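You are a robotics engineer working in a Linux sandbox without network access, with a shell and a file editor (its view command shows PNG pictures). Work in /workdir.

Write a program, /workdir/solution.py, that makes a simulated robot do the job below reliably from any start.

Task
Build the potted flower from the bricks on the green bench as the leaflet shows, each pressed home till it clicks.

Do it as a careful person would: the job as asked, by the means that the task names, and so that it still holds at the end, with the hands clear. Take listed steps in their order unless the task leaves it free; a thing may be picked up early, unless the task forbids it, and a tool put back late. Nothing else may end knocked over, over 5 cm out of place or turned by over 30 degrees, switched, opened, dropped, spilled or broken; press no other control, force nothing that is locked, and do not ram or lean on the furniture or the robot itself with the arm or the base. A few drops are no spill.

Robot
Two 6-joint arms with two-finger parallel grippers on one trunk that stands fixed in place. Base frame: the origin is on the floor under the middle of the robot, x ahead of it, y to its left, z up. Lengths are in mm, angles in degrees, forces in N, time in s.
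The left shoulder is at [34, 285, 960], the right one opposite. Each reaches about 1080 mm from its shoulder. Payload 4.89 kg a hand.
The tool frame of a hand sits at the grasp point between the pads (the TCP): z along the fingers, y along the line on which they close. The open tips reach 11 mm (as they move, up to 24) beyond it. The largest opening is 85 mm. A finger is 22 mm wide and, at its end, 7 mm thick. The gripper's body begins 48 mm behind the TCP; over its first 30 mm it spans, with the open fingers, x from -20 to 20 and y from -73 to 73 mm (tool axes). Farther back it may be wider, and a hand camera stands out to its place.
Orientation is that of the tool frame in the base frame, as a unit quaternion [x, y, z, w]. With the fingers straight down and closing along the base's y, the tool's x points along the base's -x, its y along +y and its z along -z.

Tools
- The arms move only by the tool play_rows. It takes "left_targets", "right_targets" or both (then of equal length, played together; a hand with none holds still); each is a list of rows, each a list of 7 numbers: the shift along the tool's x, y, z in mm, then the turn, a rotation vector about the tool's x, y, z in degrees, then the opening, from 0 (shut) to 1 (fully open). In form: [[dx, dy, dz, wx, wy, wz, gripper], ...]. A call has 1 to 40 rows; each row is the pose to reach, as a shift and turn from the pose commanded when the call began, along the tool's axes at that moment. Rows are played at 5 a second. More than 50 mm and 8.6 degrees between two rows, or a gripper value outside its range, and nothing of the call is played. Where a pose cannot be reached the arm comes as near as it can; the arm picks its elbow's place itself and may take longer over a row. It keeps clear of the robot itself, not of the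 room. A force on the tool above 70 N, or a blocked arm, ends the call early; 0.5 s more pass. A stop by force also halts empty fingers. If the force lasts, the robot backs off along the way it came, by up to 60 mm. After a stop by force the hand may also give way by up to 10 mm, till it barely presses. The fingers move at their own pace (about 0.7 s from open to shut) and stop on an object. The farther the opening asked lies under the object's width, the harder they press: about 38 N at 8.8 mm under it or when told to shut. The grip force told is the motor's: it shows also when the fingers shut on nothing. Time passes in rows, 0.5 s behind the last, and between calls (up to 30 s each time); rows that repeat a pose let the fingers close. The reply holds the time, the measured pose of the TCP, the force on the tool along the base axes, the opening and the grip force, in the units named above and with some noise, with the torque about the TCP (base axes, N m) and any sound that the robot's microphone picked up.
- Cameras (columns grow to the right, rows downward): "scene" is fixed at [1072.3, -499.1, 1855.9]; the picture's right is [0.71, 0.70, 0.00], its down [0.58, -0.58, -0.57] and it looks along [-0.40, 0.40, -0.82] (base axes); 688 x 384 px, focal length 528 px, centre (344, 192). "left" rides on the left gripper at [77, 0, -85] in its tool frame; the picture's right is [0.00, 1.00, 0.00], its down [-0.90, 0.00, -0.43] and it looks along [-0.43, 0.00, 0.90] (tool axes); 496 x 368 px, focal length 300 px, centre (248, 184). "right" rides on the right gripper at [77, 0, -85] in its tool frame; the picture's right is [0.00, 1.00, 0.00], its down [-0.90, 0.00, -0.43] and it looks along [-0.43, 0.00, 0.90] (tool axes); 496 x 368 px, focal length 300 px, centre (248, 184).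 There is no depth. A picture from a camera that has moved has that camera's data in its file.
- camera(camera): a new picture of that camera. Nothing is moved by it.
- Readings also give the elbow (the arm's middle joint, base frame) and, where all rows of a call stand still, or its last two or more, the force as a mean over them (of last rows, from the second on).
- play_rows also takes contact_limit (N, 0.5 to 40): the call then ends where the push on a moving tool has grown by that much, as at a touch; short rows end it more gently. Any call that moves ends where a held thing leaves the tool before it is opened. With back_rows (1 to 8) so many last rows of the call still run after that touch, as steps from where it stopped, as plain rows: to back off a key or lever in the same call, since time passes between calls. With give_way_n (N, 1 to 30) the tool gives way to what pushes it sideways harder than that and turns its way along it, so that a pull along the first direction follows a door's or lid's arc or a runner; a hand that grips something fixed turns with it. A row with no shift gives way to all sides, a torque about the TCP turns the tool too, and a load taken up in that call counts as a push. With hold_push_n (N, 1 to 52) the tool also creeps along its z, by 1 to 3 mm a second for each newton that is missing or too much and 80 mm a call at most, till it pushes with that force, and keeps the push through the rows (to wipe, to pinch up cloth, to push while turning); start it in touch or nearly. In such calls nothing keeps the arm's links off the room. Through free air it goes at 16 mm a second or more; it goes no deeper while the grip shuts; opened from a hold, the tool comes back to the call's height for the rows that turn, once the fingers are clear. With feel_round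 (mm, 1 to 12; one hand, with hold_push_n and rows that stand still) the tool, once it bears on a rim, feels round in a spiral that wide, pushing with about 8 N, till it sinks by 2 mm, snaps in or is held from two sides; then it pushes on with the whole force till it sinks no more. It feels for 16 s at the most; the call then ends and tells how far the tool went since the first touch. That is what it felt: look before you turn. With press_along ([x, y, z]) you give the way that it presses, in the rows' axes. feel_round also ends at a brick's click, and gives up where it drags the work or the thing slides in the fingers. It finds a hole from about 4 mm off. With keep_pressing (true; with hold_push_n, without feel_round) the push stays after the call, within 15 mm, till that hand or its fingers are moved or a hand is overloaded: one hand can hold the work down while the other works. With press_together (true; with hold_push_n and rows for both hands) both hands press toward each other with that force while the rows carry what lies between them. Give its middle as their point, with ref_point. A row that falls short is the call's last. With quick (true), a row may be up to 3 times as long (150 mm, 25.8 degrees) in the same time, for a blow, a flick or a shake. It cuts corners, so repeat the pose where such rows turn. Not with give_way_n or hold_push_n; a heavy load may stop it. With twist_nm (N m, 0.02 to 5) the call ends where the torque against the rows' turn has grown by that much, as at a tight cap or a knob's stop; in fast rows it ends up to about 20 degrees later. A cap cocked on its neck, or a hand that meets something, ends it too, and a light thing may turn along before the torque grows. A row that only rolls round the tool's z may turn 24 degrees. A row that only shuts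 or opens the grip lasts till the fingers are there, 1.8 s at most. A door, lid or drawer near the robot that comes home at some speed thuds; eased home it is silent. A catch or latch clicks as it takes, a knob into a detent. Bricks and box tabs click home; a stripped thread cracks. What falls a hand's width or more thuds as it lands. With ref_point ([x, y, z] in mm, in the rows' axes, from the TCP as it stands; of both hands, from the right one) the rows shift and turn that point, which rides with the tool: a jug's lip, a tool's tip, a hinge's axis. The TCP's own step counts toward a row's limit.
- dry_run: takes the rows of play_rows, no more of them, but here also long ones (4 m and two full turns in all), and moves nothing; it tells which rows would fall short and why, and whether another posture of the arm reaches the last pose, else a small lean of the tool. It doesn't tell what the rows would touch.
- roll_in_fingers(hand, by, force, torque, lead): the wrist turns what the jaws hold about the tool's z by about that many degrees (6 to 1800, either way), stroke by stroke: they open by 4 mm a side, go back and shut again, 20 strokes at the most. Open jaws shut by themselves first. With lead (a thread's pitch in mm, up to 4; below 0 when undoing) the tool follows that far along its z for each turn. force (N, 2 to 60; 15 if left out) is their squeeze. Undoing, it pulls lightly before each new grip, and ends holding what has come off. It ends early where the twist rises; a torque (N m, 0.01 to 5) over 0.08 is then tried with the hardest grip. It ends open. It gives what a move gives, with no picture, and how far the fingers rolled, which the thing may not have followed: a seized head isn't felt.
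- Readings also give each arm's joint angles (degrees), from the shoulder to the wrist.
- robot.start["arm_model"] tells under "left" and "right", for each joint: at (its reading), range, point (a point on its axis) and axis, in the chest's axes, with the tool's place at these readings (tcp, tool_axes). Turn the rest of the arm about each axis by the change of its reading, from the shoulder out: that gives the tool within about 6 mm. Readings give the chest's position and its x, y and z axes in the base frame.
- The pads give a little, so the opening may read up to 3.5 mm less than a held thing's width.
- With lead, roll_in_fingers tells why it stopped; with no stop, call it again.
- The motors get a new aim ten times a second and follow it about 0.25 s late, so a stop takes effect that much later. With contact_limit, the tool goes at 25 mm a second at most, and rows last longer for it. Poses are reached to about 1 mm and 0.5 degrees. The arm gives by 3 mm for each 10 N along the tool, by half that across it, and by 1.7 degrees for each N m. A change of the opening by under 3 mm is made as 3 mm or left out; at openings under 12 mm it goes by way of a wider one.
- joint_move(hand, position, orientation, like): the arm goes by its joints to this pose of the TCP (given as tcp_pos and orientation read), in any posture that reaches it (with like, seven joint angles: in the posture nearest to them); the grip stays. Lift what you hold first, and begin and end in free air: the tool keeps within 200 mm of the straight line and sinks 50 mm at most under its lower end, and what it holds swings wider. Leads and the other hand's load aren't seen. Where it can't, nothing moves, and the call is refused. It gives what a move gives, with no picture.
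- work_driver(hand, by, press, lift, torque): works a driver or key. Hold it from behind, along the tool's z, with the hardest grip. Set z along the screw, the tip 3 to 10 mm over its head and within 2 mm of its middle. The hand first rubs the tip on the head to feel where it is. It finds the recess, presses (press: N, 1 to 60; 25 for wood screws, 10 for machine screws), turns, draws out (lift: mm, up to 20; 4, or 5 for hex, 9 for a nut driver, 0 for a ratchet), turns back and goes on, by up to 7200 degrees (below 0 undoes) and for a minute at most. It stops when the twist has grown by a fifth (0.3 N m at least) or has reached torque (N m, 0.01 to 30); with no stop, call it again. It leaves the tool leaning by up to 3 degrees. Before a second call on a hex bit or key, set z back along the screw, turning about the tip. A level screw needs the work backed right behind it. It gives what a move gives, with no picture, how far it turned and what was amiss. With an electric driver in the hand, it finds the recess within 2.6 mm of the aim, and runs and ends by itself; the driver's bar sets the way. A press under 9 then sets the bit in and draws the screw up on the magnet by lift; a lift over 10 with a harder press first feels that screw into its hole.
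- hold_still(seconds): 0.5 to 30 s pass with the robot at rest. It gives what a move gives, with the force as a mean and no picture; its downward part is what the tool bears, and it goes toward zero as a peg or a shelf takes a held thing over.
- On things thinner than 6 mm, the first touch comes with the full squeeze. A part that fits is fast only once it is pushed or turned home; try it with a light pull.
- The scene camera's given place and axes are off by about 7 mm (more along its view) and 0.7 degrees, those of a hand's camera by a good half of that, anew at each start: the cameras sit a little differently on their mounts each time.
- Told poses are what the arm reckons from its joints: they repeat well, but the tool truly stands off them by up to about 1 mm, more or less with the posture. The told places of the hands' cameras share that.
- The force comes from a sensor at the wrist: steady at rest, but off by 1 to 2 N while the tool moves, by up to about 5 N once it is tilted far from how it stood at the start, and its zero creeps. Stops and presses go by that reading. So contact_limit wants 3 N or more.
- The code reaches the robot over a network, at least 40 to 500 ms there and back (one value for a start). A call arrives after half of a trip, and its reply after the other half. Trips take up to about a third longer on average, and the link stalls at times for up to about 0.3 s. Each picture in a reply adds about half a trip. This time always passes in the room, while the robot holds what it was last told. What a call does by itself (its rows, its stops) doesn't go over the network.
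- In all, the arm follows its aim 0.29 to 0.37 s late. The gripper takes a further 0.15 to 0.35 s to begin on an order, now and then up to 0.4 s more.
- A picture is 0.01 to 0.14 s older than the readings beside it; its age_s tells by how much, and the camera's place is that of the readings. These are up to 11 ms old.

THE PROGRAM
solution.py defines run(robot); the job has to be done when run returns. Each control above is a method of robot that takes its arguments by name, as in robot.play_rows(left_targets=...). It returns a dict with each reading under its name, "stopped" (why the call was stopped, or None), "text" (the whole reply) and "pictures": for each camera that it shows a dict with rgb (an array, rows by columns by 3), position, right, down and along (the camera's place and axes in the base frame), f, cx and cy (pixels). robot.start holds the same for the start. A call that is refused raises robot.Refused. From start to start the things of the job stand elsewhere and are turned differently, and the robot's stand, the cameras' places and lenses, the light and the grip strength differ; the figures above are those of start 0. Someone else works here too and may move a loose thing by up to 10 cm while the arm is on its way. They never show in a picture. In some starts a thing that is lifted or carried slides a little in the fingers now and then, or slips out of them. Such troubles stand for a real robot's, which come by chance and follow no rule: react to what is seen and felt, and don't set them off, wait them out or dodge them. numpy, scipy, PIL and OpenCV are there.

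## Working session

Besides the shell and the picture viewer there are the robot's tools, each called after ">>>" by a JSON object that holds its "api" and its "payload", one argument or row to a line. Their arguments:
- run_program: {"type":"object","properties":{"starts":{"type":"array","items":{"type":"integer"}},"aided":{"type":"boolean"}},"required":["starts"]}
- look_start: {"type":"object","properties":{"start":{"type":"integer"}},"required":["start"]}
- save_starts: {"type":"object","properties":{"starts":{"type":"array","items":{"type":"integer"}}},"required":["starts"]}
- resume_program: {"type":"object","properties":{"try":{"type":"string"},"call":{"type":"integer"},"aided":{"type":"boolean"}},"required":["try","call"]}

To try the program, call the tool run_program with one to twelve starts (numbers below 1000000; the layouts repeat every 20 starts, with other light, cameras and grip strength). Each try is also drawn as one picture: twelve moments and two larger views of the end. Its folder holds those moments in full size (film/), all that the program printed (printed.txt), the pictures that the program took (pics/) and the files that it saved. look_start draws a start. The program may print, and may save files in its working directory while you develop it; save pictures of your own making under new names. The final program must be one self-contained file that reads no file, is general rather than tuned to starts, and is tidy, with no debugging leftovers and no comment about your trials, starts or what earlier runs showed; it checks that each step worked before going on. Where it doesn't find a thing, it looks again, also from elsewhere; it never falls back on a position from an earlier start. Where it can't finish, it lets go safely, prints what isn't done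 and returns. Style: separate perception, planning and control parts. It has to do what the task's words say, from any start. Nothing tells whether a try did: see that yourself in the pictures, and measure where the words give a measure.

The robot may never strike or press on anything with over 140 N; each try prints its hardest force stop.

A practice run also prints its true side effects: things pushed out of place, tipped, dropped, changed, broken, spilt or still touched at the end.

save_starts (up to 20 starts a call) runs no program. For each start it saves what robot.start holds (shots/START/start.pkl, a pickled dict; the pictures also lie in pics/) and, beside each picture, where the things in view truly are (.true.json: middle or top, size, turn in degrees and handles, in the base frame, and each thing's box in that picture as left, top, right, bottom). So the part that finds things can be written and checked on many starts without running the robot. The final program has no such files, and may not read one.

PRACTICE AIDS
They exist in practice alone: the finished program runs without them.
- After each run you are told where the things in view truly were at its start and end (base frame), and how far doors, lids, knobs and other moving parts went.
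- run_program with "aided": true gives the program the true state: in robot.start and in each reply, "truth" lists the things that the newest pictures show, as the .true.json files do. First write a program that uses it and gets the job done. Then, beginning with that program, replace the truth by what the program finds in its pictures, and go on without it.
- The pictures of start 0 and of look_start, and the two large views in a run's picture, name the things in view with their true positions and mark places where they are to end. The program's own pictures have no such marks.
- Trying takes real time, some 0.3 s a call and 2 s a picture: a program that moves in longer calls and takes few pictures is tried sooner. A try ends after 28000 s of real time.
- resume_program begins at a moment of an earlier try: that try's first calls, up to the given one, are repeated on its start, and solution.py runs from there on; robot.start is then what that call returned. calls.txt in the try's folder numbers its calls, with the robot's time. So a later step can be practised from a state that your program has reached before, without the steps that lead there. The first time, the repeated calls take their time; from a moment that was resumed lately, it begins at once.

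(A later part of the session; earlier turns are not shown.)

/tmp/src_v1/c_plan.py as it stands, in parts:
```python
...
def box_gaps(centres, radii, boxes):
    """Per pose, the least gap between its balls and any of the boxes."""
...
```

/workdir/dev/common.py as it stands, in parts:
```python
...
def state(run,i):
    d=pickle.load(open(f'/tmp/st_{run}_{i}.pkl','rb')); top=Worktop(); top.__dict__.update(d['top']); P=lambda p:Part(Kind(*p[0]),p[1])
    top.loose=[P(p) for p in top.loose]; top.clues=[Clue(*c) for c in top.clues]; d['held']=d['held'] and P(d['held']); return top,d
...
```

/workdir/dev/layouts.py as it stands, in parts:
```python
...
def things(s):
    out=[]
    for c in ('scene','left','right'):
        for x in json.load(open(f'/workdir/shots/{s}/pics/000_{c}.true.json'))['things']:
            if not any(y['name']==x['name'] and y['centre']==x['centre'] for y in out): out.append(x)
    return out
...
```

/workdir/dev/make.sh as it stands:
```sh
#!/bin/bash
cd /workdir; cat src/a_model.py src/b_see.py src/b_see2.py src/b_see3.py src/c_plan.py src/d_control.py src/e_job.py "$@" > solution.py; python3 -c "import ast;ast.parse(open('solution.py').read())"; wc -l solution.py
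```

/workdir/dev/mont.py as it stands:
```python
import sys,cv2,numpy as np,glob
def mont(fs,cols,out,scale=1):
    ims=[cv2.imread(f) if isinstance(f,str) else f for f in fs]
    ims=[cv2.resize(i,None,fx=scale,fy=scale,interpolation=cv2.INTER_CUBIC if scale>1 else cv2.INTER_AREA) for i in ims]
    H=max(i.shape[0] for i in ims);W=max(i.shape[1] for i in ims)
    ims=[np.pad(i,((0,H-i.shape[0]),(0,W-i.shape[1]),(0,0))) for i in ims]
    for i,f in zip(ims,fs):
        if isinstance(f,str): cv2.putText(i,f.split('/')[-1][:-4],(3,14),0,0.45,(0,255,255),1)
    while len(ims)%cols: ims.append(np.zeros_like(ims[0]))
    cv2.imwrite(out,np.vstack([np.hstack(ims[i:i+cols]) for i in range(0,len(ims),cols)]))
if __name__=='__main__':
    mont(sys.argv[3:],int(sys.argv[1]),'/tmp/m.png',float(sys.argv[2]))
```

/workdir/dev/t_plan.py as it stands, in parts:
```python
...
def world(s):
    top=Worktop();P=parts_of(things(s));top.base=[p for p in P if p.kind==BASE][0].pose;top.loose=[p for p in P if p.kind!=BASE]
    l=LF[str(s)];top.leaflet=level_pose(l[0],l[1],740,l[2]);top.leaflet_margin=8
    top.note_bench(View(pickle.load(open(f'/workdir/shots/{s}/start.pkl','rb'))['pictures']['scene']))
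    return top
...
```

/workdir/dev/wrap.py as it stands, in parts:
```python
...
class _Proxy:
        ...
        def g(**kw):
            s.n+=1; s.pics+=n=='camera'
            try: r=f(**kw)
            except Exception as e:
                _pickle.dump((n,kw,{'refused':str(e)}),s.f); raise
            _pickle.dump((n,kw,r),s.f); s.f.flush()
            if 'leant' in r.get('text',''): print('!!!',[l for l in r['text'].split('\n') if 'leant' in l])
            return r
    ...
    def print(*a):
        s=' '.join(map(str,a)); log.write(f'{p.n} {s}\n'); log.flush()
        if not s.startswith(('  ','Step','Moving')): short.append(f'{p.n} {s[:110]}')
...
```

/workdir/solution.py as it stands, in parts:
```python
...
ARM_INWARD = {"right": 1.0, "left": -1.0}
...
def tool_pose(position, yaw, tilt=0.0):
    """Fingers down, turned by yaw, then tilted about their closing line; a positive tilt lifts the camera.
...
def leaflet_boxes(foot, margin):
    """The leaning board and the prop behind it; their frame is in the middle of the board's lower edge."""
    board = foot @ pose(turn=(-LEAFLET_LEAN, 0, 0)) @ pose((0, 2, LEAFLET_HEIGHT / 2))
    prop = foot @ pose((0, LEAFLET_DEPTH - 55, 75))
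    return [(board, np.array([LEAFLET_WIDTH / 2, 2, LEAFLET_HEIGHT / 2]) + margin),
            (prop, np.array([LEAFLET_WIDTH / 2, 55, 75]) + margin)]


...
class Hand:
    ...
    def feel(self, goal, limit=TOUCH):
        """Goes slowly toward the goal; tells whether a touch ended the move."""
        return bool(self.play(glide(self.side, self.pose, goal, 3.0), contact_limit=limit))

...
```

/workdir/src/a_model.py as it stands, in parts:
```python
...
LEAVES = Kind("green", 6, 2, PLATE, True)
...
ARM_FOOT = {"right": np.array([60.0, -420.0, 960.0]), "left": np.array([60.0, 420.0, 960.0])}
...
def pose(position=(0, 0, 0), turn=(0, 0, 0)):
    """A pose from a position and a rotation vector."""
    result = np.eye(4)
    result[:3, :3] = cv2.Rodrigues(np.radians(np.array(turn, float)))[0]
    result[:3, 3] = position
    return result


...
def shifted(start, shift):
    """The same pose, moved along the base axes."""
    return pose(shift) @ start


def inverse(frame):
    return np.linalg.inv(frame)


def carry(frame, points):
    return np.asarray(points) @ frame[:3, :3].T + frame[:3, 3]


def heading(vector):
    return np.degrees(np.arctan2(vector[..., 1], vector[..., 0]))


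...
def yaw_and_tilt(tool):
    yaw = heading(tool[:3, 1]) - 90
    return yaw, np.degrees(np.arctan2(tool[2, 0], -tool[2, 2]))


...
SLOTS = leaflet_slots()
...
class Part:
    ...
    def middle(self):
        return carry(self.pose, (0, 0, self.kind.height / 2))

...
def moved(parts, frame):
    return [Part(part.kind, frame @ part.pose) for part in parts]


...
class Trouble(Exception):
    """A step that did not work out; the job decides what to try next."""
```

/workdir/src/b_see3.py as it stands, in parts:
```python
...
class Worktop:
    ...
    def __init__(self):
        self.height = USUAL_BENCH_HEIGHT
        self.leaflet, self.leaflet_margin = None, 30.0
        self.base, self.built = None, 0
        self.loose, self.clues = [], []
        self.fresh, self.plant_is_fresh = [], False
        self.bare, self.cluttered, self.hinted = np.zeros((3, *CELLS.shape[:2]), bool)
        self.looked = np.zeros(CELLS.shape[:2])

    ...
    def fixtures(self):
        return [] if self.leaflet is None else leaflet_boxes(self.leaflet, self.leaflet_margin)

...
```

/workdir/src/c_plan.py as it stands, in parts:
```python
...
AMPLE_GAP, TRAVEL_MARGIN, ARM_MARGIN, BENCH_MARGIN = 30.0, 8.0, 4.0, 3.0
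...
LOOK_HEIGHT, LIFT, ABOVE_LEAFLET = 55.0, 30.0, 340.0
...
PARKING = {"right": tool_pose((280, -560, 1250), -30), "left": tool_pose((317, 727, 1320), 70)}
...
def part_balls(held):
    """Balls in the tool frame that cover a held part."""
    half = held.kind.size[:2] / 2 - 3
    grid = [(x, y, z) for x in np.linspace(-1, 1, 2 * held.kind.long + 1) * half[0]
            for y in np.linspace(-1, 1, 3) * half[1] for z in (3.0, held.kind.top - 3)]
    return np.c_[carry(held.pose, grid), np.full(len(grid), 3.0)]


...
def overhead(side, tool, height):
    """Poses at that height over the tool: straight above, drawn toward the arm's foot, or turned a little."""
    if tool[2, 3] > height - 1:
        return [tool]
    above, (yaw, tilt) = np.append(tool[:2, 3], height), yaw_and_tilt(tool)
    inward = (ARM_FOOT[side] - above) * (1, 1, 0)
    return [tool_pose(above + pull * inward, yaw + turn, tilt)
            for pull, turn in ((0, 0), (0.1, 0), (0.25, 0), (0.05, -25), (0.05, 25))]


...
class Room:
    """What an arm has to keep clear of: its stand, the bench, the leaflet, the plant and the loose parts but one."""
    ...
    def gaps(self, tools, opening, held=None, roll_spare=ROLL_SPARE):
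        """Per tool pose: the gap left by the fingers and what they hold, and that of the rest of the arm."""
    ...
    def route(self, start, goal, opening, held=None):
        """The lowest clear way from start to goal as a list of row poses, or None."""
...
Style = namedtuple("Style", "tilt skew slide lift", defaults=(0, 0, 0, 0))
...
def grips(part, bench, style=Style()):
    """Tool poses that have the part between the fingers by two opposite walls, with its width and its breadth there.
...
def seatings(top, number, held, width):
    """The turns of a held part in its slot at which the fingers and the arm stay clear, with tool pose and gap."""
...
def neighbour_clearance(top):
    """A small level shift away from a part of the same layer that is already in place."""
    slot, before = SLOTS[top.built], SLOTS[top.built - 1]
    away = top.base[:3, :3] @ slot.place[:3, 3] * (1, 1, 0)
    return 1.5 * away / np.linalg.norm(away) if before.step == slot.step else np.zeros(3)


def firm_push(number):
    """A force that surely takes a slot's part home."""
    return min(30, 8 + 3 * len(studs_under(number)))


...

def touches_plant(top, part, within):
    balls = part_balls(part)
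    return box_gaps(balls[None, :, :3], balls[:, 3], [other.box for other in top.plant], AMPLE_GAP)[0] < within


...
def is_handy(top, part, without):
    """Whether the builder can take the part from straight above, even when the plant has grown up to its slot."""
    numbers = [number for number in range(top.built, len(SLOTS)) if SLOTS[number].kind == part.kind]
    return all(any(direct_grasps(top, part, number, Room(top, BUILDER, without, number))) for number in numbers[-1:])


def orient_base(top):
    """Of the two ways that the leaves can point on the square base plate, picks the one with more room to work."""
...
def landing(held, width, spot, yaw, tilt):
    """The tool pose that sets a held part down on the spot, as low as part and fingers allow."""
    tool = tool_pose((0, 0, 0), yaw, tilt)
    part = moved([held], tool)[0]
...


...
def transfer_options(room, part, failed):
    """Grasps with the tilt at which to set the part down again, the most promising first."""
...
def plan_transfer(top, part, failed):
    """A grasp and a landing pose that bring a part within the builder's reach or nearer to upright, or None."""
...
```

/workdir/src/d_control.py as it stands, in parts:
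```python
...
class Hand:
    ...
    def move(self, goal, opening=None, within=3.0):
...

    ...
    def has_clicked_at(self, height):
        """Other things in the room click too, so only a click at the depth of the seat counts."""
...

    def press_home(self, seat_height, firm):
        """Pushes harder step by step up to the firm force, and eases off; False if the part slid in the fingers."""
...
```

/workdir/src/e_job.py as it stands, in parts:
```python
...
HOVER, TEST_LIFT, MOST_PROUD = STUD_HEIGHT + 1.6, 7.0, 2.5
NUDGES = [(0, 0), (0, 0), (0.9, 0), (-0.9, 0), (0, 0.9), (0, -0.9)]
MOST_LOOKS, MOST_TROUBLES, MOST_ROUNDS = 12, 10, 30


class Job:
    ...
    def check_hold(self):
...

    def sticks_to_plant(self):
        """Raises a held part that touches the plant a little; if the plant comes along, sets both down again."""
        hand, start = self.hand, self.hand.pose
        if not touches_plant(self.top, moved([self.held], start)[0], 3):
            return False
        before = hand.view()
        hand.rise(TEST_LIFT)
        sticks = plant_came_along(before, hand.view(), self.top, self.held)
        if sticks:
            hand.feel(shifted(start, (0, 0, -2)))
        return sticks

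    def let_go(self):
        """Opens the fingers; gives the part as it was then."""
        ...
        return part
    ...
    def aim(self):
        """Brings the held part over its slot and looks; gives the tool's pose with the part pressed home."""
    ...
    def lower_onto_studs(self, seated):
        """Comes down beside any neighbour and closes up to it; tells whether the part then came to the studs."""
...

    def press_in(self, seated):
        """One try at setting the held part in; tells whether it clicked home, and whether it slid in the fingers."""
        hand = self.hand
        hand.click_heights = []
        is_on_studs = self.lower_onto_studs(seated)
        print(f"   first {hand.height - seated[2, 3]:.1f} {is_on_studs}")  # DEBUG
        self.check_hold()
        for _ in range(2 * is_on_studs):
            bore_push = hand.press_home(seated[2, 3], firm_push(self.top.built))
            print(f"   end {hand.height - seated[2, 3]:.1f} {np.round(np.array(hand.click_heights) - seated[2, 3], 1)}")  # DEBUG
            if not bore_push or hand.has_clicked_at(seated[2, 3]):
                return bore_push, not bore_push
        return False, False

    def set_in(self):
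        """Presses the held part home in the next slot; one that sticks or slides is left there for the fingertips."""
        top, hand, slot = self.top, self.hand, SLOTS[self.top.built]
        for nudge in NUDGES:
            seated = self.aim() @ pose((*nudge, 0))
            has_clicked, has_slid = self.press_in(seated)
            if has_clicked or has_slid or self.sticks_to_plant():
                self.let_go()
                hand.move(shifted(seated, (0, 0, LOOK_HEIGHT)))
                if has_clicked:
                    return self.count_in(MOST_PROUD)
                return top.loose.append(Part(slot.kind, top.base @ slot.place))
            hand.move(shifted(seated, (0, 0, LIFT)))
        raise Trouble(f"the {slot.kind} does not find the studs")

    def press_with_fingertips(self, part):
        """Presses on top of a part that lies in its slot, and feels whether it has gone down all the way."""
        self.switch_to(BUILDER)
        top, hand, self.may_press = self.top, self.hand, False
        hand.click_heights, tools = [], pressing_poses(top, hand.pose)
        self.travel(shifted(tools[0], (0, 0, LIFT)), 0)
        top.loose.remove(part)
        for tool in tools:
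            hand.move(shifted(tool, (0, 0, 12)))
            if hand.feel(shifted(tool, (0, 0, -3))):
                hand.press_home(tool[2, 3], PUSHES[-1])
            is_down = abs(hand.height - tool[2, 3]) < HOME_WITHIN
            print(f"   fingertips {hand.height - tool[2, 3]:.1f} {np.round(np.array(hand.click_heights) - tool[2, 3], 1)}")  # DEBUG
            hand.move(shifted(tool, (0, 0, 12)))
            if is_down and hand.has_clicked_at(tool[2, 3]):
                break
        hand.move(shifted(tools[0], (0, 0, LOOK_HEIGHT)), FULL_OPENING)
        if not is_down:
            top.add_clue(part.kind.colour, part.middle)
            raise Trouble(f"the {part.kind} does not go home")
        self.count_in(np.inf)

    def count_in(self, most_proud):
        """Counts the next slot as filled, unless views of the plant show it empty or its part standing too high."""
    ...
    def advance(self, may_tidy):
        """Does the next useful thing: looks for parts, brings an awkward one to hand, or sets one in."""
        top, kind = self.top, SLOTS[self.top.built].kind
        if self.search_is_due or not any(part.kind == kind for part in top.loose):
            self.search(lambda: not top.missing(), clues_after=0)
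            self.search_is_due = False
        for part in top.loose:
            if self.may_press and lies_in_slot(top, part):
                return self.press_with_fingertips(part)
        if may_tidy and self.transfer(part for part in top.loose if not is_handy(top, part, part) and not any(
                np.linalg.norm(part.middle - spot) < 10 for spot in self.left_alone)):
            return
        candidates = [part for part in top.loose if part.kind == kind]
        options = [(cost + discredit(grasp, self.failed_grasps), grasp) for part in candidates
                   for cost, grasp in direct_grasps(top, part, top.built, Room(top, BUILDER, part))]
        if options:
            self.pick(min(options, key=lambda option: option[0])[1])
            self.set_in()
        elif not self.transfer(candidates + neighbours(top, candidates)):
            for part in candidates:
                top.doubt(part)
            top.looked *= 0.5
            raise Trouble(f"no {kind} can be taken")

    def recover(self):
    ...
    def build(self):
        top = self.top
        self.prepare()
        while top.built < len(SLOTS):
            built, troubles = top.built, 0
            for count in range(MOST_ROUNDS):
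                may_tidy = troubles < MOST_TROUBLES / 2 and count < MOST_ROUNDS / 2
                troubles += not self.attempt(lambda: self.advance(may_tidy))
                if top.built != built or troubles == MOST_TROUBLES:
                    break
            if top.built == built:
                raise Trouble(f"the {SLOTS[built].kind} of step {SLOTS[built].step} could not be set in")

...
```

```bash
cd /workdir; python3 - <<'EOF'
def sub(path, old, new):
    s = open(path).read()
    assert s.count(old) == 1, (path, old, s.count(old))
    open(path, 'w').write(s.replace(old, new))
sub('src/c_plan.py','''def touches_plant(top, part, within):
    balls = part_balls(part)
    return box_gaps(balls[None, :, :3], balls[:, 3], [other.box for other in top.plant], AMPLE_GAP)[0] < within
''','''def is_on_plant(top, part):
    """Whether a part lies on the plant, or would if it hung a little lower."""
    balls = part_balls(part)
    return box_gaps(balls[None, :, :3] - (0, 0, 10), balls[:, 3], [other.box for other in top.plant], AMPLE_GAP)[0] < 0
''')
p='src/e_job.py'
sub(p,'if not touches_plant(self.top, moved([self.held], start)[0], 3):','if not is_on_plant(self.top, moved([self.held], start)[0]):')
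s=open(p).read()
a=s.index('    def press_in('); b=s.index('    def press_with_fingertips')
s=s[:a]+'''    def press_in(self, seated):
        """One try at pressing the held part home; tells whether it clicked, slid in the fingers, or did neither."""
        hand = self.hand
        hand.click_heights = []
        is_on_studs = self.lower_onto_studs(seated)
        print(f"   first {hand.height - seated[2, 3]:.1f} {is_on_studs}")  # DEBUG
        self.check_hold()
        for _ in range(2 if is_on_studs else 0):
            if not hand.press_home(seated[2, 3], firm_push(self.top.built)):
                print(f"   slid {hand.height - seated[2, 3]:.1f} {np.round(np.array(hand.click_heights) - seated[2, 3], 1)}")  # DEBUG
                return SLID
            print(f"   end {hand.height - seated[2, 3]:.1f} {np.round(np.array(hand.click_heights) - seated[2, 3], 1)}")  # DEBUG
            if hand.has_clicked_at(seated[2, 3]):
                return CLICKED
        return NEITHER

    def set_in(self):
        """Presses the held part home in the next slot; one that slides or sticks is left there for the fingertips."""
        top, hand, slot = self.top, self.hand, SLOTS[self.top.built]
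        for nudge in NUDGES:
            seated = self.aim() @ pose((*nudge, 0))
            outcome = self.press_in(seated)
            if outcome != NEITHER or self.sticks_to_plant():
                break
            hand.move(shifted(seated, (0, 0, LIFT)))
        else:
            raise Trouble(f"the {slot.kind} does not find the studs")
        self.let_go()
        hand.move(shifted(seated, (0, 0, LOOK_HEIGHT)))
        if outcome == CLICKED:
            self.count_in(MOST_PROUD)
        else:
            top.loose.append(Part(slot.kind, top.base @ slot.place))

'''+s[b:]
s=s.replace('''MOST_LOOKS, MOST_TROUBLES, MOST_ROUNDS = 12, 10, 30
''','''MOST_LOOKS, MOST_TROUBLES, MOST_ROUNDS = 12, 10, 30
CLICKED, SLID, NEITHER = range(3)
''')
open(p,'w').write(s)
EOF
dev/make.sh dev/wrap.py; nproc; (python3 dev/t_plan.py 0 1 2 3 4 > /tmp/p1.txt 2>&1 & python3 dev/t_plan.py 5 6 7 8 9 > /tmp/p2.txt 2>&1 & python3 dev/t_plan.py 10 11 12 13 14 > /tmp/p3.txt 2>&1 & python3 dev/t_plan.py 15 16 17 18 19 > /tmp/p4.txt 2>&1; wait); cat /tmp/p[1-4].txt
```

```text
2230 solution.py
2
0 2  [orange 2x4 [248. 155.] r (0, 0, -16) -> [240. 135.] 41 1] [1, 2, 1, 3, 2, '-', 1, 1, 1, 1, 1, 2, 2, 2, 1]
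1 4  [black 2x4 [855.  61.] r (15, 0, 0) -> [810.  30.] 29 3] [green 2x6 [341. 132.] r (15, 0, 0) -> [360. 120.] 34 1] [red 2x4 [782. 256.] r (-30, 0, 0) -> [600. 150.] 37 9] [red 2x2 [874. 206.] r (-30, 0, 0) -> [840. -30.] 34 7] [red 2x4 [949. 231.] l (15, 0, 0) -> [600. 255.] 40 12] [white 2x [696. -54.] r (0, 0, 0) -> [765. -45.] 26 3] [1, 3, 2, 3, 2, 3, 1, 3, 1, 1, 2, 2, 2, 2, 1]
2 3  [orange 2x4 [953. 219.] l (0, 0, 0) -> [840. -15.] 29 10] [black 2x4 [779. 217.] r (15, 0, 0) -> [495. 165.] 31 11] [green 2x2 [974. 134.] l (15, 0, 0) -> [480.  45.] 45 16] [red 2x4 [888.  68.] r (15, 0, 0) -> [435. 225.] 29 15] [red 2x4 [1050.  -38.] r (-45, 0, 0) -> [405.  45.] 33 19] [white 2x [908. 128.] r (25, 0, 0) -> [570. 270.] 51 43] [1, 3, 2, 2, 3, 3, 1, 1, 1, 1, 2, 2, 2, 6, 1]
3 2  [orange 2x4 [370. 157.] r (15, 0, 0) -> [375. 135.] 35 1] [black 2x4 [883.  68.] r (-15, 0, 0) -> [795.  60.] 30 4] [green 2x2 [235.  -2.] r (15, 0, 0) -> [255.   0.] 32 1] [red 2x2 [241. -92.] r (15, 0, 0) -> [300.  45.] 28 7] [1, 3, 2, 6, 3, 3, 1, 1, 1, 1, 1, 2, 2, 2, 1]
4 1  [red 2x2 [771. 186.] r (55, 12, 0) -> [675. 120.] 32 10] [white 2x [880. 127.] r (25, 0, 0) -> [810. -45.] 51 8] [1, 3, 1, 3, 2, 3, 1, 1, 1, 1, 1, 2, 3, 1, 1]
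5 2  [green 2x2 [951. -99.] r (-15, 0, 0) -> [780. -15.] 28 8] [red 2x4 [918. 125.] r (-30, 0, 0) -> [720. 150.] 32 8] [white 2x [1003.   63.] r (45, 0, 0) -> [795.  60.] 32 8] [1, 3, 1, 3, 2, 3, 1, 2, 1, 1, 1, 2, 2, 2, 1]
6 2  [orange 2x4 [909.   5.] r (15, 0, 0) -> [ 885. -120.] 29 5] [green 2x2 [923.  83.] r (-30, 0, 0) -> [810.  30.] 32 5] [red 2x4 [1019. -177.] r (-30, 0, 0) -> [ 840. -195.] 29 6] [1, 3, 2, 3, 3, 4, 1, 1, 3, 1, 0, 1, 2, 1, 4]
7 2  [NONE green 2x6 plate [533. 147. 743.]] [red 2x4 [ 959. -115.] r (-15, 0, 0) -> [ 885. -120.] 28 3] [red 2x2 [917.  90.] r (25, 0, 0) -> [810.  30.] 30 5] [1, 3, 2, 3, 2, 3, 1, None, 1, 1, 1, 1, 2, 2, 1]
8 1  [red 2x4 [933. -30.] r (15, 0, 0) -> [855. -60.] 32 4] [1, 3, 1, '-', 2, 4, 1, 1, 1, 1, 1, 2, 2, 1, 1]
9 2  [orange 2x4 [341. 200.] r (25, 0, 0) -> [435. 195.] 36 4] [red 2x4 [887. 160.] r (-30, 0, 0) -> [690. 180.] 34 8] [1, 3, 2, 3, 2, 3, 1, 5, 1, 1, 1, 2, 2, 2, 1]
10 3  [orange 2x4 [913. 170.] r (-45, 12, 0) -> [810.  15.] 34 11] [green 2x2 [1006.    4.] r (45, 0, 0) -> [795. -75.] 30 9] [red 2x4 [1001. -129.] r (25, 0, 0) -> [765. 105.] 48 12] [white 2x [842. 148.] r (15, 0, 0) -> [ 660. -135.] 50 12] [2, 2, 2, 3, 3, 3, 1, 2, 1, 1, 1, 2, 2, 2, 1]
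11 1  [1, 3, 1, 3, 2, 3, 1, 1, 3, 1, 1, 2, 2, 2, 3]
12 2  [orange 2x4 [889. 171.] r (35, 0, 0) -> [795.  30.] 31 6] [black 2x4 [866.  62.] r (-15, 0, 0) -> [855. -45.] 31 4] [black 2x4 [574. 167.] r (0, 0, 0) -> [615. 150.] 34 3] [0, 3, 2, 2, 2, 3, 1, 1, 1, 0, 0, 1, 2, 0, 1]
13 3  [orange 2x4 [836.  85.] r (15, 0, 0) -> [765. 105.] 29 13] [black 2x4 [1030. -165.] r (-30, 0, 0) -> [525. -15.] 29 17] [red 2x4 [975. 120.] r (-45, 12, 0) -> [480.  45.] 32 16] [red 2x4 [940.  32.] r (25, 0, 0) -> [435. -45.] 51 16] [0, 4, 2, 3, 3, 4, 1, 2, 1, 1, 1, 1, 1, 1, 0]
14 1  [orange 2x4 [882.  76.] r (15, 0, 0) -> [810.  30.] 50 4] [1, 3, 1, 3, 2, 3, 1, 1, 1, 2, 1, 2, 2, 2, 1]
15 2  [red 2x4 [ 968. -130.] r (15, 0, 0) -> [ 840. -105.] 29 6] [red 2x4 [890. -15.] r (-15, 0, 0) -> [840. -15.] 28 3] [1, 3, 2, 3, 3, 3, 1, 1, 1, 2, 1, 2, 2, 2, 1]
16 2  [orange 2x4 [938. -84.] r (15, 0, 0) -> [855. -60.] 28 4] [green 2x6 [323. 218.] r (25, 0, 0) -> [285.  30.] 35 8] [white 2x [849. 110.] r (15, 0, 0) -> [795.  60.] 30 3] [0, 3, 2, 2, 3, 4, 0, 1, 1, 1, 0, 2, 5, 1, 1]
17 2  [red 2x2 [ 936. -127.] r (15, 0, 0) -> [ 885. -135.] 30 3] [red 2x4 [743. -52.] r (0, 0, 0) -> [750.   0.] 37 3] [1, 3, 1, 3, 2, 3, 1, 2, 1, 1, 1, 2, 2, 2, 1]
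18 2  [orange 2x4 [995. -62.] r (-30, 0, 0) -> [ 855. -105.] 31 5] [black 2x4 [903. -25.] r (15, 0, 0) -> [840. -15.] 47 3] [1, 3, 1, 3, 2, 3, 1, 1, 1, 1, 1, 2, 2, 1, 1]
19 3  [orange 2x4 [927. 319.] l (25, -12, 0) -> [525. 255.] 34 12] [green 2x6 [396. 188.] r (15, 0, 0) -> [420. 180.] 36 1] [red 2x4 [880.  48.] r (-15, 0, 0) -> [765. -30.] 29 5] [white 2x [833. 153.] r (15, 0, 0) -> [600. 270.] 51 10] [1, 2, 1, 3, 2, 3, 1, 3, 1, 1, 1, 2, 3, 2, 1]
```

```bash
cd /workdir; cat > /tmp/t2.py <<'EOF'
import sys; sys.path.insert(0,'/workdir/dev')
from common import *
for run,at in (('012_start19',336),('012_start19',452),('012_start2',437)):
    top,d=state(run,at)
    room=Room(top,d['side']); t=time.time(); r=room.route(d['hand'],PARKING[d['side']],85)
    print(run,at,d['hand'][:3,3],r and len(r),time.time()-t, d['held'] and d['held'].kind)
top,d=state('012_start13',93)
for p in top.loose:
    if not is_handy(top,p,p):
        t=time.time(); r=plan_transfer(top,p,[]); print(p.kind,p.middle.round(),r and (r.grasp.side,r.grasp.style,r.landing[:3,3].round()),time.time()-t)
EOF
python3 /tmp/t2.py; grep -n "no clear" -B6 -A4 runs/012_start2/log.txt
```

```text
012_start19 336 [ 374.8  195.2 1019.7] 39 0.071929931640625 None
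012_start19 452 [ 524.5  269.6 1019.8] 29 0.038120269775390625 None
012_start2 437 [434.7 238.  793.8] None 0.06325340270996094 red 2x4 brick
red 2x4 brick [975. 120. 749.] ('right', Style(tilt=-45, skew=24, slide=0, lift=0), array([469.,  36., 764.])) 0.2092139720916748
37-390    first 4.9 end 0.7 [0.7]
38-393 Step 9: the yellow 2x2 brick is pressed home.
39-409    first 4.0 end 1.1 [1.1]
40-412 Step 9: the red 2x2 brick is pressed home.
41-428    first 3.2 end 0.2 [0.2]
42-431 Step 9: the red 2x2 brick is pressed home.
43:437 Trouble: there is no clear way to the next place.
44-463    first 4.0 end 0.4 [0.2]
45-466    unconfirmed True [0.58 1.   1.   0.56]
46-468 Step 10: the red 2x4 brick is pressed home.
47-487    first 3.5 end 0.1 [0.5]
```

```bash
cd /workdir; cat > /tmp/t3.py <<'EOF'
import sys; sys.path.insert(0,'/workdir/dev')
from common import *
top,d=state('012_start2',437)
room=Room(top,d['side']); print(d.keys(), yaw_and_tilt(d['hand']), top.leaflet[:3,3], heading(top.leaflet[:3,0]), top.leaflet_margin, top.base[:3,3])
print(room.gaps([d['hand']],32,d['held'],0), room.gaps([shifted(d['hand'],(0,0,h)) for h in (15,30,60,100,200,300)],32,d['held'],0))
print(room.route(d['hand'],PARKING['right'],32,d['held']) is not None)
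for turn,tool,gap in seatings(top,top.built,d['held'],32):
    print(yaw_and_tilt(tool),gap, room.route(d['hand'],shifted(tool,(0,0,30)),32,d['held']) is not None)
EOF
python3 /tmp/t3.py; python3 dev/log.py 012_start2 430 445
```

```text
dict_keys(['top', 'held', 'width', 'hand', 'side', 'opening', 'fix', 'failed']) (np.float64(-19.923033196794947), np.float64(0.0)) [760.   320.   739.66] -1.4000000000000001 [20.  7. 10.] [626.53  75.85 739.66]
(array([30.]), array([9.71])) (array([30., 30., 30., 30., 30., 30.]), array([ 6.71,  4.1 ,  0.18, -2.37, -0.28,  0.74]))
False
430 camera right
431 t862 play r n11 g76  p[434.5 237.9 817.7] (-19, 0) F[ 0.5 -0.7 -0.3] w76.4  
432 camera right
433 t865 play r n5 g76  p[434.8 238.7 788.1] (-20, 0) F[0.1 0.3 0.2] w76.4  
434 t867 play r n9 g76 {'contact_limit': 5.0} p[434.5 238.3 763.8] (-20, 0) F[ 0.2 -0.3  0.6] w76.4  
435 t869 play r n3 g0  p[434.7 238.3 764.1] (-20, 0) F[ 0.6  0.  -0.2] w63.6  
436 t871 play r n5 g0  p[434.7 238.  793.8] (-20, 0) F[ 0.2 -0.1 -1. ] w63.6  
437 t873 hold r n1 g0 {'seconds': 1.0} p[434.7 238.  793.8] (-20, 0) F[ 0.2 -0.2 -1.1] w63.6  
438 t874 play r n5 g0  p[434.3 238.2 824.1] (-20, 0) F[ 0.4  0.  -1. ] w63.6  
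439 t876 play r n3 g0  p[450.1 225.4 793.9] (-21, 0) F[ 0.6  0.7 -0.2] w63.6  
440 camera right
441 t880 play r n14 g0 {'contact_limit': 5.0} p[449.7 224.5 763.9] (-21, 0) F[-0.1  0.2  1.1] w63.6  stopped in row 13 (right hand): the force on the tool changed by as mu
442 t882 play r n3 g76  p[449.7 224.6 763.9] (-21, 0) F[ 0.1  0.1 -0.2] w76.4  
443 t884 play r n6 g76  p[449.7 224.2 819.1] (-21, 0) F[ 0.2 -0.4 -1. ] w76.4  
444 camera right
```

```bash
cd /workdir; cat > /tmp/t4.py <<'EOF'
import sys; sys.path.insert(0,'/workdir/dev')
__name__='x'
exec(open('/workdir/dev/t_plan.py').read())
top=world(7); orient_base(top)
print(top.leaflet[:3,3],heading(top.leaflet[:3,0]),top.base[:3,3])
for p in top.loose: print(p.kind,p.middle.round(),heading(p.pose[:3,0]).round(), carry(inverse(top.leaflet),p.middle).round())
p=[p for p in top.loose if p.kind==LEAVES][0]
for margin in (8,np.array([20.,7,10]),4):
  top.leaflet_margin=margin
  for side in ARM_FOOT:
    room=Room(top,side,p)
    o=transfer_options(room,p,[])
    print(margin,side,len(o),[(round(c,1),tuple(g.style),g.width) for c,g,t in o[:5]])
EOF
python3 /tmp/t4.py; ls shots/7/pics
```

```text
[592. 173. 740.] 0.0 [584. -98. 740.]
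orange 2x4 brick [668.  64. 750.] 85.0 [  76. -109.   10.]
orange 2x4 brick [416. -63. 750.] 170.0 [-176. -236.   10.]
orange 2x4 brick [698. -84. 750.] -150.0 [ 106. -257.   10.]
orange 2x4 brick [334.  28. 750.] 117.0 [-258. -145.   10.]
black 2x4 plate [481.  13. 743.] -87.0 [-111. -160.    3.]
black 2x4 plate [ 396. -143.  743.] 131.0 [-196. -316.    3.]
green 2x2 brick [420.  -6. 750.] 160.0 [-172. -179.   10.]
green 2x6 plate [533. 147. 743.] -171.0 [-59. -26.   3.]
green 2x2 brick [ 492. -164.  750.] -141.0 [-100. -337.   10.]
red 2x4 brick [ 959. -115.  750.] 12.0 [ 367. -288.   10.]
yellow 2x2 brick [296. 109. 750.] 136.0 [-296.  -64.   10.]
red 2x2 brick [402.  99. 750.] -27.0 [-190.  -74.   10.]
red 2x2 brick [917.  90. 750.] 69.0 [325. -83.  10.]
red 2x4 brick [779. -61. 750.] 87.0 [ 187. -234.   10.]
white 2x2 tile [608.  22. 743.] 38.0 [  16. -151.    3.]
8 right 0 []
8 left 0 []
[20.  7. 10.] right 0 []
[20.  7. 10.] left 0 []
4 right 0 []
4 left 0 []
000_left.json
000_left.png
000_left.true.json
000_right.json
000_right.png
000_right.true.json
000_scene.json
000_scene.png
000_scene.true.json
```

```bash
cd /workdir; cat >> /tmp/t4.py <<'EOF'
print([t for t in things(7) if 'leaf' in t['name']])
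top.leaflet_margin=0
room=Room(top,'right',p)
for st in (Style(),Style(0,0,32),Style(0,0,-32),Style(25,0,32),Style(-25,0,32),Style(25,0,-32),Style(-25,0,-32),Style(45,0,32),Style(45,0,-32)):
  for tool,w,b in grips(p,740,st):
    print(tuple(st),np.round(yaw_and_tilt(tool)),[np.round([g[0] for g in room.gaps([tool],o)],1) for o in (44,38)])
EOF
python3 /tmp/t4.py | tail -20; python3 -c "
import cv2
im=cv2.imread('/workdir/shots/7/pics/000_scene.png'); a=cv2.resize(im[60:330,200:600],None,fx=2,fy=2,interpolation=cv2.INTER_CUBIC)
b=cv2.imread('/workdir/shots/7/pics/000_left.png'); b=cv2.resize(b,(728,540))
import numpy as np
cv2.imwrite('/tmp/m.png',np.hstack([a,b]))"
```

```text
4 left 0 []
[]
(0, 0, 0, 0) [-171.    0.] [array([-1.2, -2.6]), array([ 1.1, -0.4])]
(0, 0, 0, 0) [9. 0.] [array([-1.2, -2.6]), array([ 1.1, -0.4])]
(0, 0, 32, 0) [-171.    0.] [array([3.3, 1.8]), array([5.5, 4.1])]
(0, 0, 32, 0) [9. 0.] [array([-5.3, -7.1]), array([-3.4, -4.8])]
(0, 0, -32, 0) [-171.    0.] [array([-5.3, -7.1]), array([-3.4, -4.8])]
(0, 0, -32, 0) [9. 0.] [array([3.3, 1.8]), array([5.5, 4.1])]
(25, 0, 32, 0) [-171.   25.] [array([5.8, 5.3]), array([8.1, 7.6])]
(25, 0, 32, 0) [ 9. 25.] [array([ -5.2, -11.7]), array([-2.9, -9.4])]
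(-25, 0, 32, 0) [-171.  -25.] [array([ 3.7, -2.8]), array([ 6.1, -0.5])]
(-25, 0, 32, 0) [  9. -25.] [array([-3.1, -3.6]), array([-0.8, -1.4])]
(25, 0, -32, 0) [-171.   25.] [array([-3.1, -3.6]), array([-0.8, -1.4])]
(25, 0, -32, 0) [ 9. 25.] [array([ 3.7, -2.8]), array([ 6.1, -0.5])]
(-25, 0, -32, 0) [-171.  -25.] [array([ -5.2, -11.7]), array([-2.9, -9.4])]
(-25, 0, -32, 0) [  9. -25.] [array([5.8, 5.3]), array([8.1, 7.6])]
(45, 0, 32, 0) [-171.   45.] [array([5.7, 2.5]), array([8. , 4.8])]
(45, 0, 32, 0) [ 9. 45.] [array([-5.1, -inf]), array([-2.6, -inf])]
(45, 0, -32, 0) [-171.   45.] [array([-3.2, -6.4]), array([-0.9, -4.1])]
(45, 0, -32, 0) [ 9. 45.] [array([  3.8, -10.9]), array([  6.3, -10.9])]
```

View /tmp/m.png

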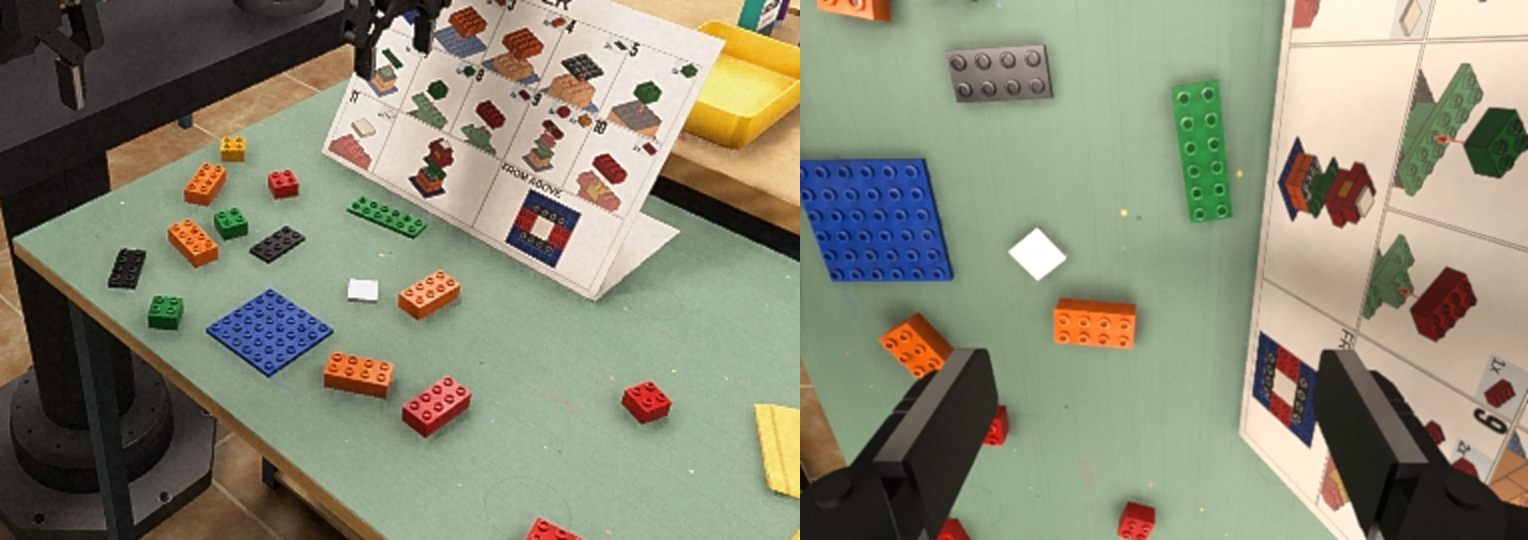

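```bash
cd /workdir; python3 - <<'EOF'
def sub(path, old, new):
    s = open(path).read()
    assert s.count(old) == 1, (path, old, s.count(old))
    open(path, 'w').write(s.replace(old, new))
sub('src/c_plan.py','''    """Poses at that height over the tool: straight above, drawn toward the arm's foot, or turned a little."""''',
'''    """Poses at that height over the tool: straight above, drawn toward the arm's foot, turned or swung outward."""''')
sub('src/c_plan.py','''    return [tool_pose(above + pull * inward, yaw + turn, tilt)
            for pull, turn in ((0, 0), (0.1, 0), (0.25, 0), (0.05, -25), (0.05, 25))]
''','''    outward = ARM_INWARD[side] * np.cross((0, 0, 1), inward)
    return [tool_pose(above + pull * inward + swing * outward, yaw + turn, tilt) for pull, swing, turn
            in ((0, 0, 0), (0.1, 0, 0), (0.25, 0, 0), (0.05, 0, -25), (0.05, 0, 25), (0.05, 0.08, 0))]
''')
sub('src/b_see3.py','''        self.leaflet, self.leaflet_margin = None, 30.0
''','''        self.leaflet, self.leaflet_margin, self.caution = None, 30.0, 1.0
''')
sub('src/b_see3.py','leaflet_boxes(self.leaflet, self.leaflet_margin)','leaflet_boxes(self.leaflet, self.leaflet_margin * self.caution)')
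sub('src/e_job.py','''            top.looked *= 0.5
''','''            top.looked *= 0.5
            top.caution *= 0.6
''')
sub('src/e_job.py','''            built, troubles = top.built, 0
''','''            built, troubles, top.caution = top.built, 0, 1.0
''')
EOF
sed -i 's/,32,/,64,/g; s/,32):/,64):/' /tmp/t3.py; python3 /tmp/t3.py
cat > dev/x_stick.py <<'EOF'

# experiment: stick test at hover and after the click
_press_in=Job.press_in
def _x_press_in(self,seated):
    if self.top.built%2==0 or self.top.built in (5,9):
        self.hand.move(shifted(seated,neighbour_clearance(self.top)+(0,0,LIFT))); self.hand.feel(shifted(seated,neighbour_clearance(self.top)+(0,0,HOVER)))
        print('   X hover',self.sticks_to_plant())
        self.hand.move(shifted(seated,(0,0,LIFT)))
    r=_press_in(self,seated)
    if r==CLICKED and self.top.built in (0,1,3,5,6,7,10,11,13,14):
        print('   X home',self.sticks_to_plant())
        if self.top.built in (1,5,7,11,14): return SLID
    return r
Job.press_in=_x_press_in
EOF
dev/make.sh dev/x_stick.py dev/wrap.py; python3 -c "import ast;ast.parse(open('/workdir/solution.py').read())"; tail -5 /tmp/mon.txt
```

```text
dict_keys(['top', 'held', 'width', 'hand', 'side', 'opening', 'fix', 'failed']) (np.float64(-19.923033196794947), np.float64(0.0)) [760.   320.   739.66] -1.4000000000000001 [20.  7. 10.] [626.53  75.85 739.66]
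(array([30.]), array([9.71])) (array([30., 30., 30., 30., 30., 30.]), array([ 6.71,  4.1 ,  0.18, -2.37, -0.28,  0.74]))
True
(np.float64(-82.11778915609688), np.float64(0.002297616953366223)) 30.0 True
(np.float64(-262.1177891560969), np.float64(0.002297616953366223)) 30.0 True
2246 solution.py
 0.4     0 [kdamond.0]
 0.2 13392 /process_api --firecracker-init --addr 0.0.0.0:2024 --max-ws-buffer-size 32768 --block-lo
```

>>> {"api": "run_program", "payload": {
  "starts": [31,19,13,7],
  "aided": true
}}

```text
start 31: the program ran to its end; ended at 891 s after 460 calls; force stops 1, the hardest at 70 N; side effects: none; picture: runs/013_start31/film.png
truly, at the start (base frame, mm): blue base plate middle [550.0, -438.0, 745.0], turned 37.0 degrees; orange two-by-four brick middle [680.0, -434.0, 752.0], turned 47.0 degrees; orange two-by-four brick middle [390.0, -440.0, 752.0], turned -102.0 degrees; orange two-by-four brick middle [901.0, -613.0, 752.0], turned 152.0 degrees; orange two-by-four brick middle [521.0, -97.0, 752.0], turned 14.0 degrees; black two-by-four building plate middle [766.0, -768.0, 745.0], turned 134.0 degrees; black two-by-four building plate middle [585.0, -297.0, 745.0], turned -56.0 degrees; green two-by-two brick middle [369.0, -349.0, 752.0], turned 136.0 degrees; green two-by-six building plate middle [469.0, -222.0, 745.0], turned -19.0 degrees; green two-by-two brick middle [674.0, -296.0, 752.0], turned -98.0 degrees; red two-by-four brick middle [446.0, -376.0, 752.0], turned 111.0 degrees; yellow two-by-two brick middle [501.0, -309.0, 752.0], turned -46.0 degrees; red two-by-two brick middle [377.0, -240.0, 752.0], turned -27.0 degrees; red two-by-two brick middle [798.0, -447.0, 752.0], turned -138.0 degrees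; red two-by-four brick middle [737.0, -559.0, 752.0], turned -17.0 degrees; white two-by-two building tile middle [648.0, -367.0, 743.0], turned -58.0 degrees
truly, at the end (base frame, mm): blue base plate middle [544.0, -512.0, 745.0], turned 14.0 degrees; orange two-by-four brick middle [541.0, -496.0, 777.0], turned 14.0 degrees; orange two-by-four brick middle [540.0, -496.0, 758.0], turned -166.0 degrees; orange two-by-four brick middle [548.0, -527.0, 758.0], turned -166.0 degrees; orange two-by-four brick middle [541.0, -496.0, 797.0], turned -166.0 degrees; black two-by-four building plate middle [766.0, -768.0, 745.0], turned 134.0 degrees; black two-by-four building plate middle [585.0, -297.0, 745.0], turned -56.0 degrees; green two-by-two brick middle [369.0, -349.0, 752.0], turned 136.0 degrees; green two-by-six building plate middle [469.0, -222.0, 745.0], turned -19.0 degrees; green two-by-two brick middle [674.0, -296.0, 752.0], turned -98.0 degrees; red two-by-four brick middle [446.0, -376.0, 752.0], turned 111.0 degrees; yellow two-by-two brick middle [501.0, -309.0, 752.0], turned -46.0 degrees; red two-by-two brick middle [377.0, -240.0, 752.0], turned -27.0 degrees; red two-by-two brick middle [798.0, -447.0, 752.0], turned -138.0 degrees; red two-by-four brick middle [737.0, -559.0, 752.0], turned -17.0 degrees; white two-by-two building tile middle [705.0, -342.0, 743.0], turned -65.0 degrees
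449 Trouble: the right arm fell short of its goal.
452 Trouble: the right arm fell short of its goal.
456 Trouble: the right arm fell short of its goal.
456 Not finished: the orange 2x4 brick cannot be put down. Still to be set in: orange 2x4 brick (step 2), orange 2
12 notes, 460 calls, 157 pics, cpu 102s, real 877s, rss 209MB

start 19: the program ran to its end; ended at 633 s after 269 calls; force stops 0; side effects: none; picture: runs/013_start19/film.png
truly, at the start (base frame, mm): blue base plate middle [704.0, 116.0, 745.0], turned 180.0 degrees; orange two-by-four brick middle [927.0, 319.0, 752.0], turned -163.0 degrees; orange two-by-four brick middle [356.0, -29.0, 752.0], turned -29.0 degrees; orange two-by-four brick middle [664.0, 228.0, 752.0], turned 13.0 degrees; orange two-by-four brick middle [392.0, 79.0, 752.0], turned -143.0 degrees; black two-by-four building plate middle [578.0, 198.0, 745.0], turned 25.0 degrees; black two-by-four building plate middle [666.0, -3.0, 745.0], turned 135.0 degrees; green two-by-two brick middle [558.0, 73.0, 752.0], turned 152.0 degrees; green two-by-six building plate middle [396.0, 188.0, 745.0], turned -99.0 degrees; green two-by-two brick middle [575.0, -34.0, 752.0], turned 57.0 degrees; red two-by-four brick middle [880.0, 48.0, 752.0], turned 27.0 degrees; yellow two-by-two brick middle [488.0, -19.0, 752.0], turned 28.0 degrees; red two-by-two brick middle [473.0, 91.0, 752.0], turned -177.0 degrees; red two-by-two brick middle [767.0, 31.0, 752.0], turned -75.0 degrees; red two-by-four brick middle [840.0, -48.0, 752.0], turned 108.0 degrees; white two-by-two building tile middle [833.0, 153.0, 743.0], turned -78.0 degrees
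truly, at the end (base frame, mm): blue base plate middle [451.0, 216.0, 762.0], turned -120.0 degrees; orange two-by-four brick middle [436.0, 227.0, 793.0], turned -120.0 degrees; orange two-by-four brick middle [664.0, 228.0, 752.0], turned 13.0 degrees; orange two-by-four brick middle [464.0, 210.0, 776.0], turned -120.0 degrees; black two-by-four building plate middle [578.0, 198.0, 745.0], turned 25.0 degrees; black two-by-four building plate middle [666.0, -3.0, 745.0], turned 135.0 degrees; green two-by-two brick middle [558.0, 73.0, 752.0], turned 152.0 degrees; green two-by-six building plate middle [422.0, 226.0, 745.0], turned -99.0 degrees; green two-by-two brick middle [575.0, -34.0, 752.0], turned 57.0 degrees; red two-by-four brick middle [497.0, 168.0, 752.0], turned 51.0 degrees; yellow two-by-two brick middle [489.0, -22.0, 752.0], turned 29.0 degrees; red two-by-two brick middle [465.0, 92.0, 752.0], turned -175.0 degrees; red two-by-two brick middle [767.0, 31.0, 752.0], turned -75.0 degrees; red two-by-four brick middle [840.0, -48.0, 752.0], turned 108.0 degrees; white two-by-two building tile middle [765.0, -29.0, 743.0], turned -86.0 degrees
257 Trouble: the right arm fell short of its goal.
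260 Trouble: the right arm fell short of its goal.
264 Trouble: the right arm fell short of its goal.
264 Not finished: the orange 2x4 brick cannot be put down. Still to be set in: orange 2x4 brick (step 2), orange 2
6 notes, 269 calls, 68 pics, cpu 47s, real 636s, rss 190MB

start 13: the program ran to its end; ended at 1698 s after 864 calls; force stops 0; side effects: brick flower on the floor; brick flower on the floor; brick flower on the floor; brick flower on the floor; picture: runs/013_start13/film.png
truly, at the start (base frame, mm): blue base plate middle [775.0, -50.0, 745.0], turned 12.0 degrees; orange two-by-four brick middle [836.0, 85.0, 752.0], turned 157.0 degrees; orange two-by-four brick middle [625.0, -169.0, 752.0], turned 20.0 degrees; orange two-by-four brick middle [837.0, -164.0, 752.0], turned -12.0 degrees; orange two-by-four brick middle [433.0, 148.0, 752.0], turned 82.0 degrees; black two-by-four building plate middle [1030.0, -165.0, 745.0], turned -161.0 degrees; black two-by-four building plate middle [585.0, -88.0, 745.0], turned 83.0 degrees; green two-by-two brick middle [649.0, 93.0, 752.0], turned 4.0 degrees; green two-by-six building plate middle [556.0, 71.0, 745.0], turned -52.0 degrees; green two-by-two brick middle [713.0, -152.0, 752.0], turned -28.0 degrees; red two-by-four brick middle [975.0, 120.0, 752.0], turned 178.0 degrees; yellow two-by-two brick middle [518.0, -205.0, 752.0], turned 100.0 degrees; red two-by-two brick middle [482.0, -123.0, 752.0], turned -40.0 degrees; red two-by-two brick middle [657.0, -8.0, 752.0], turned -42.0 degrees; red two-by-four brick middle [940.0, 32.0, 752.0], turned -175.0 degrees; white two-by-two building tile middle [709.0, 99.0, 743.0], turned 127.0 degrees
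truly, at the end (base frame, mm): blue base plate middle [526.0, -143.0, 35.0], turned -148.0 degrees; orange two-by-four brick middle [515.0, -125.0, 33.0], turned 32.0 degrees; orange two-by-four brick middle [510.0, -117.0, 16.0], turned -148.0 degrees; orange two-by-four brick middle [765.0, 45.0, 752.0], turned 94.0 degrees; black two-by-four building plate middle [900.0, -195.0, 745.0], turned -75.0 degrees; black two-by-four building plate middle [585.0, -88.0, 745.0], turned 83.0 degrees; green two-by-two brick middle [649.0, 93.0, 752.0], turned 4.0 degrees; green two-by-six building plate middle [556.0, 71.0, 745.0], turned -52.0 degrees; green two-by-two brick middle [639.0, -94.0, 752.0], turned -37.0 degrees; red two-by-four brick middle [478.0, 62.0, 752.0], turned -127.0 degrees; yellow two-by-two brick middle [518.0, -205.0, 752.0], turned 100.0 degrees; red two-by-two brick middle [482.0, -123.0, 752.0], turned -40.0 degrees; red two-by-two brick middle [657.0, -8.0, 752.0], turned -42.0 degrees; red two-by-four brick middle [526.0, -15.0, 752.0], turned -169.0 degrees; white two-by-two building tile middle [709.0, 99.0, 743.0], turned 127.0 degrees
717 Trouble: the plant cannot be made out.
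788 Trouble: the plant cannot be made out.
855 Trouble: the plant cannot be made out.
863 Not finished: the orange 2x4 brick of step 2 could not be set in. Still to be set in: orange 2x4 brick (step 2
18 notes, 864 calls, 322 pics, cpu 221s, real 1661s, rss 199MB

start 7: the program ran to its end; ended at 863 s after 420 calls; force stops 0; side effects: none; picture: runs/013_start7/film.png
truly, at the start (base frame, mm): blue base plate middle [584.0, -98.0, 745.0], turned -89.0 degrees; orange two-by-four brick middle [668.0, 64.0, 752.0], turned 85.0 degrees; orange two-by-four brick middle [416.0, -63.0, 752.0], turned 170.0 degrees; orange two-by-four brick middle [698.0, -84.0, 752.0], turned -150.0 degrees; orange two-by-four brick middle [334.0, 28.0, 752.0], turned 117.0 degrees; black two-by-four building plate middle [481.0, 13.0, 745.0], turned -87.0 degrees; black two-by-four building plate middle [396.0, -143.0, 745.0], turned 131.0 degrees; green two-by-two brick middle [420.0, -6.0, 752.0], turned 160.0 degrees; green two-by-six building plate middle [533.0, 147.0, 745.0], turned -171.0 degrees; green two-by-two brick middle [492.0, -164.0, 752.0], turned -141.0 degrees; red two-by-four brick middle [959.0, -115.0, 752.0], turned 12.0 degrees; yellow two-by-two brick middle [296.0, 109.0, 752.0], turned 136.0 degrees; red two-by-two brick middle [402.0, 99.0, 752.0], turned -27.0 degrees; red two-by-two brick middle [917.0, 90.0, 752.0], turned 69.0 degrees; red two-by-four brick middle [779.0, -61.0, 752.0], turned 87.0 degrees; white two-by-two building tile middle [608.0, 22.0, 743.0], turned 38.0 degrees
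truly, at the end (base frame, mm): blue base plate middle [852.0, -38.0, 758.0], turned 115.0 degrees; orange two-by-four brick middle [694.0, 17.0, 752.0], turned -173.0 degrees; orange two-by-four brick middle [855.0, -45.0, 795.0], turned 25.0 degrees; orange two-by-four brick middle [844.0, -21.0, 767.0], turned 25.0 degrees; orange two-by-four brick middle [857.0, -49.0, 775.0], turned 25.0 degrees; black two-by-four building plate middle [481.0, 13.0, 745.0], turned -87.0 degrees; black two-by-four building plate middle [396.0, -143.0, 745.0], turned 131.0 degrees; green two-by-two brick middle [420.0, -6.0, 752.0], turned 160.0 degrees; green two-by-six building plate middle [533.0, 147.0, 745.0], turned -171.0 degrees; green two-by-two brick middle [492.0, -164.0, 752.0], turned -141.0 degrees; red two-by-four brick middle [886.0, -121.0, 752.0], turned 12.0 degrees; yellow two-by-two brick middle [296.0, 109.0, 752.0], turned 136.0 degrees; red two-by-two brick middle [402.0, 99.0, 752.0], turned -27.0 degrees; red two-by-two brick middle [879.0, -84.0, 752.0], turned 69.0 degrees; red two-by-four brick middle [798.0, -103.0, 752.0], turned 70.0 degrees; white two-by-two building tile middle [608.0, 22.0, 743.0], turned 38.0 degrees
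409 Trouble: the right arm fell short of its goal.
412 Trouble: the right arm fell short of its goal.
416 Trouble: the right arm fell short of its goal.
416 Not finished: the orange 2x4 brick cannot be put down. Still to be set in: orange 2x4 brick (step 2), orange 2
8 notes, 420 calls, 129 pics, cpu 84s, real 843s, rss 206MB
```

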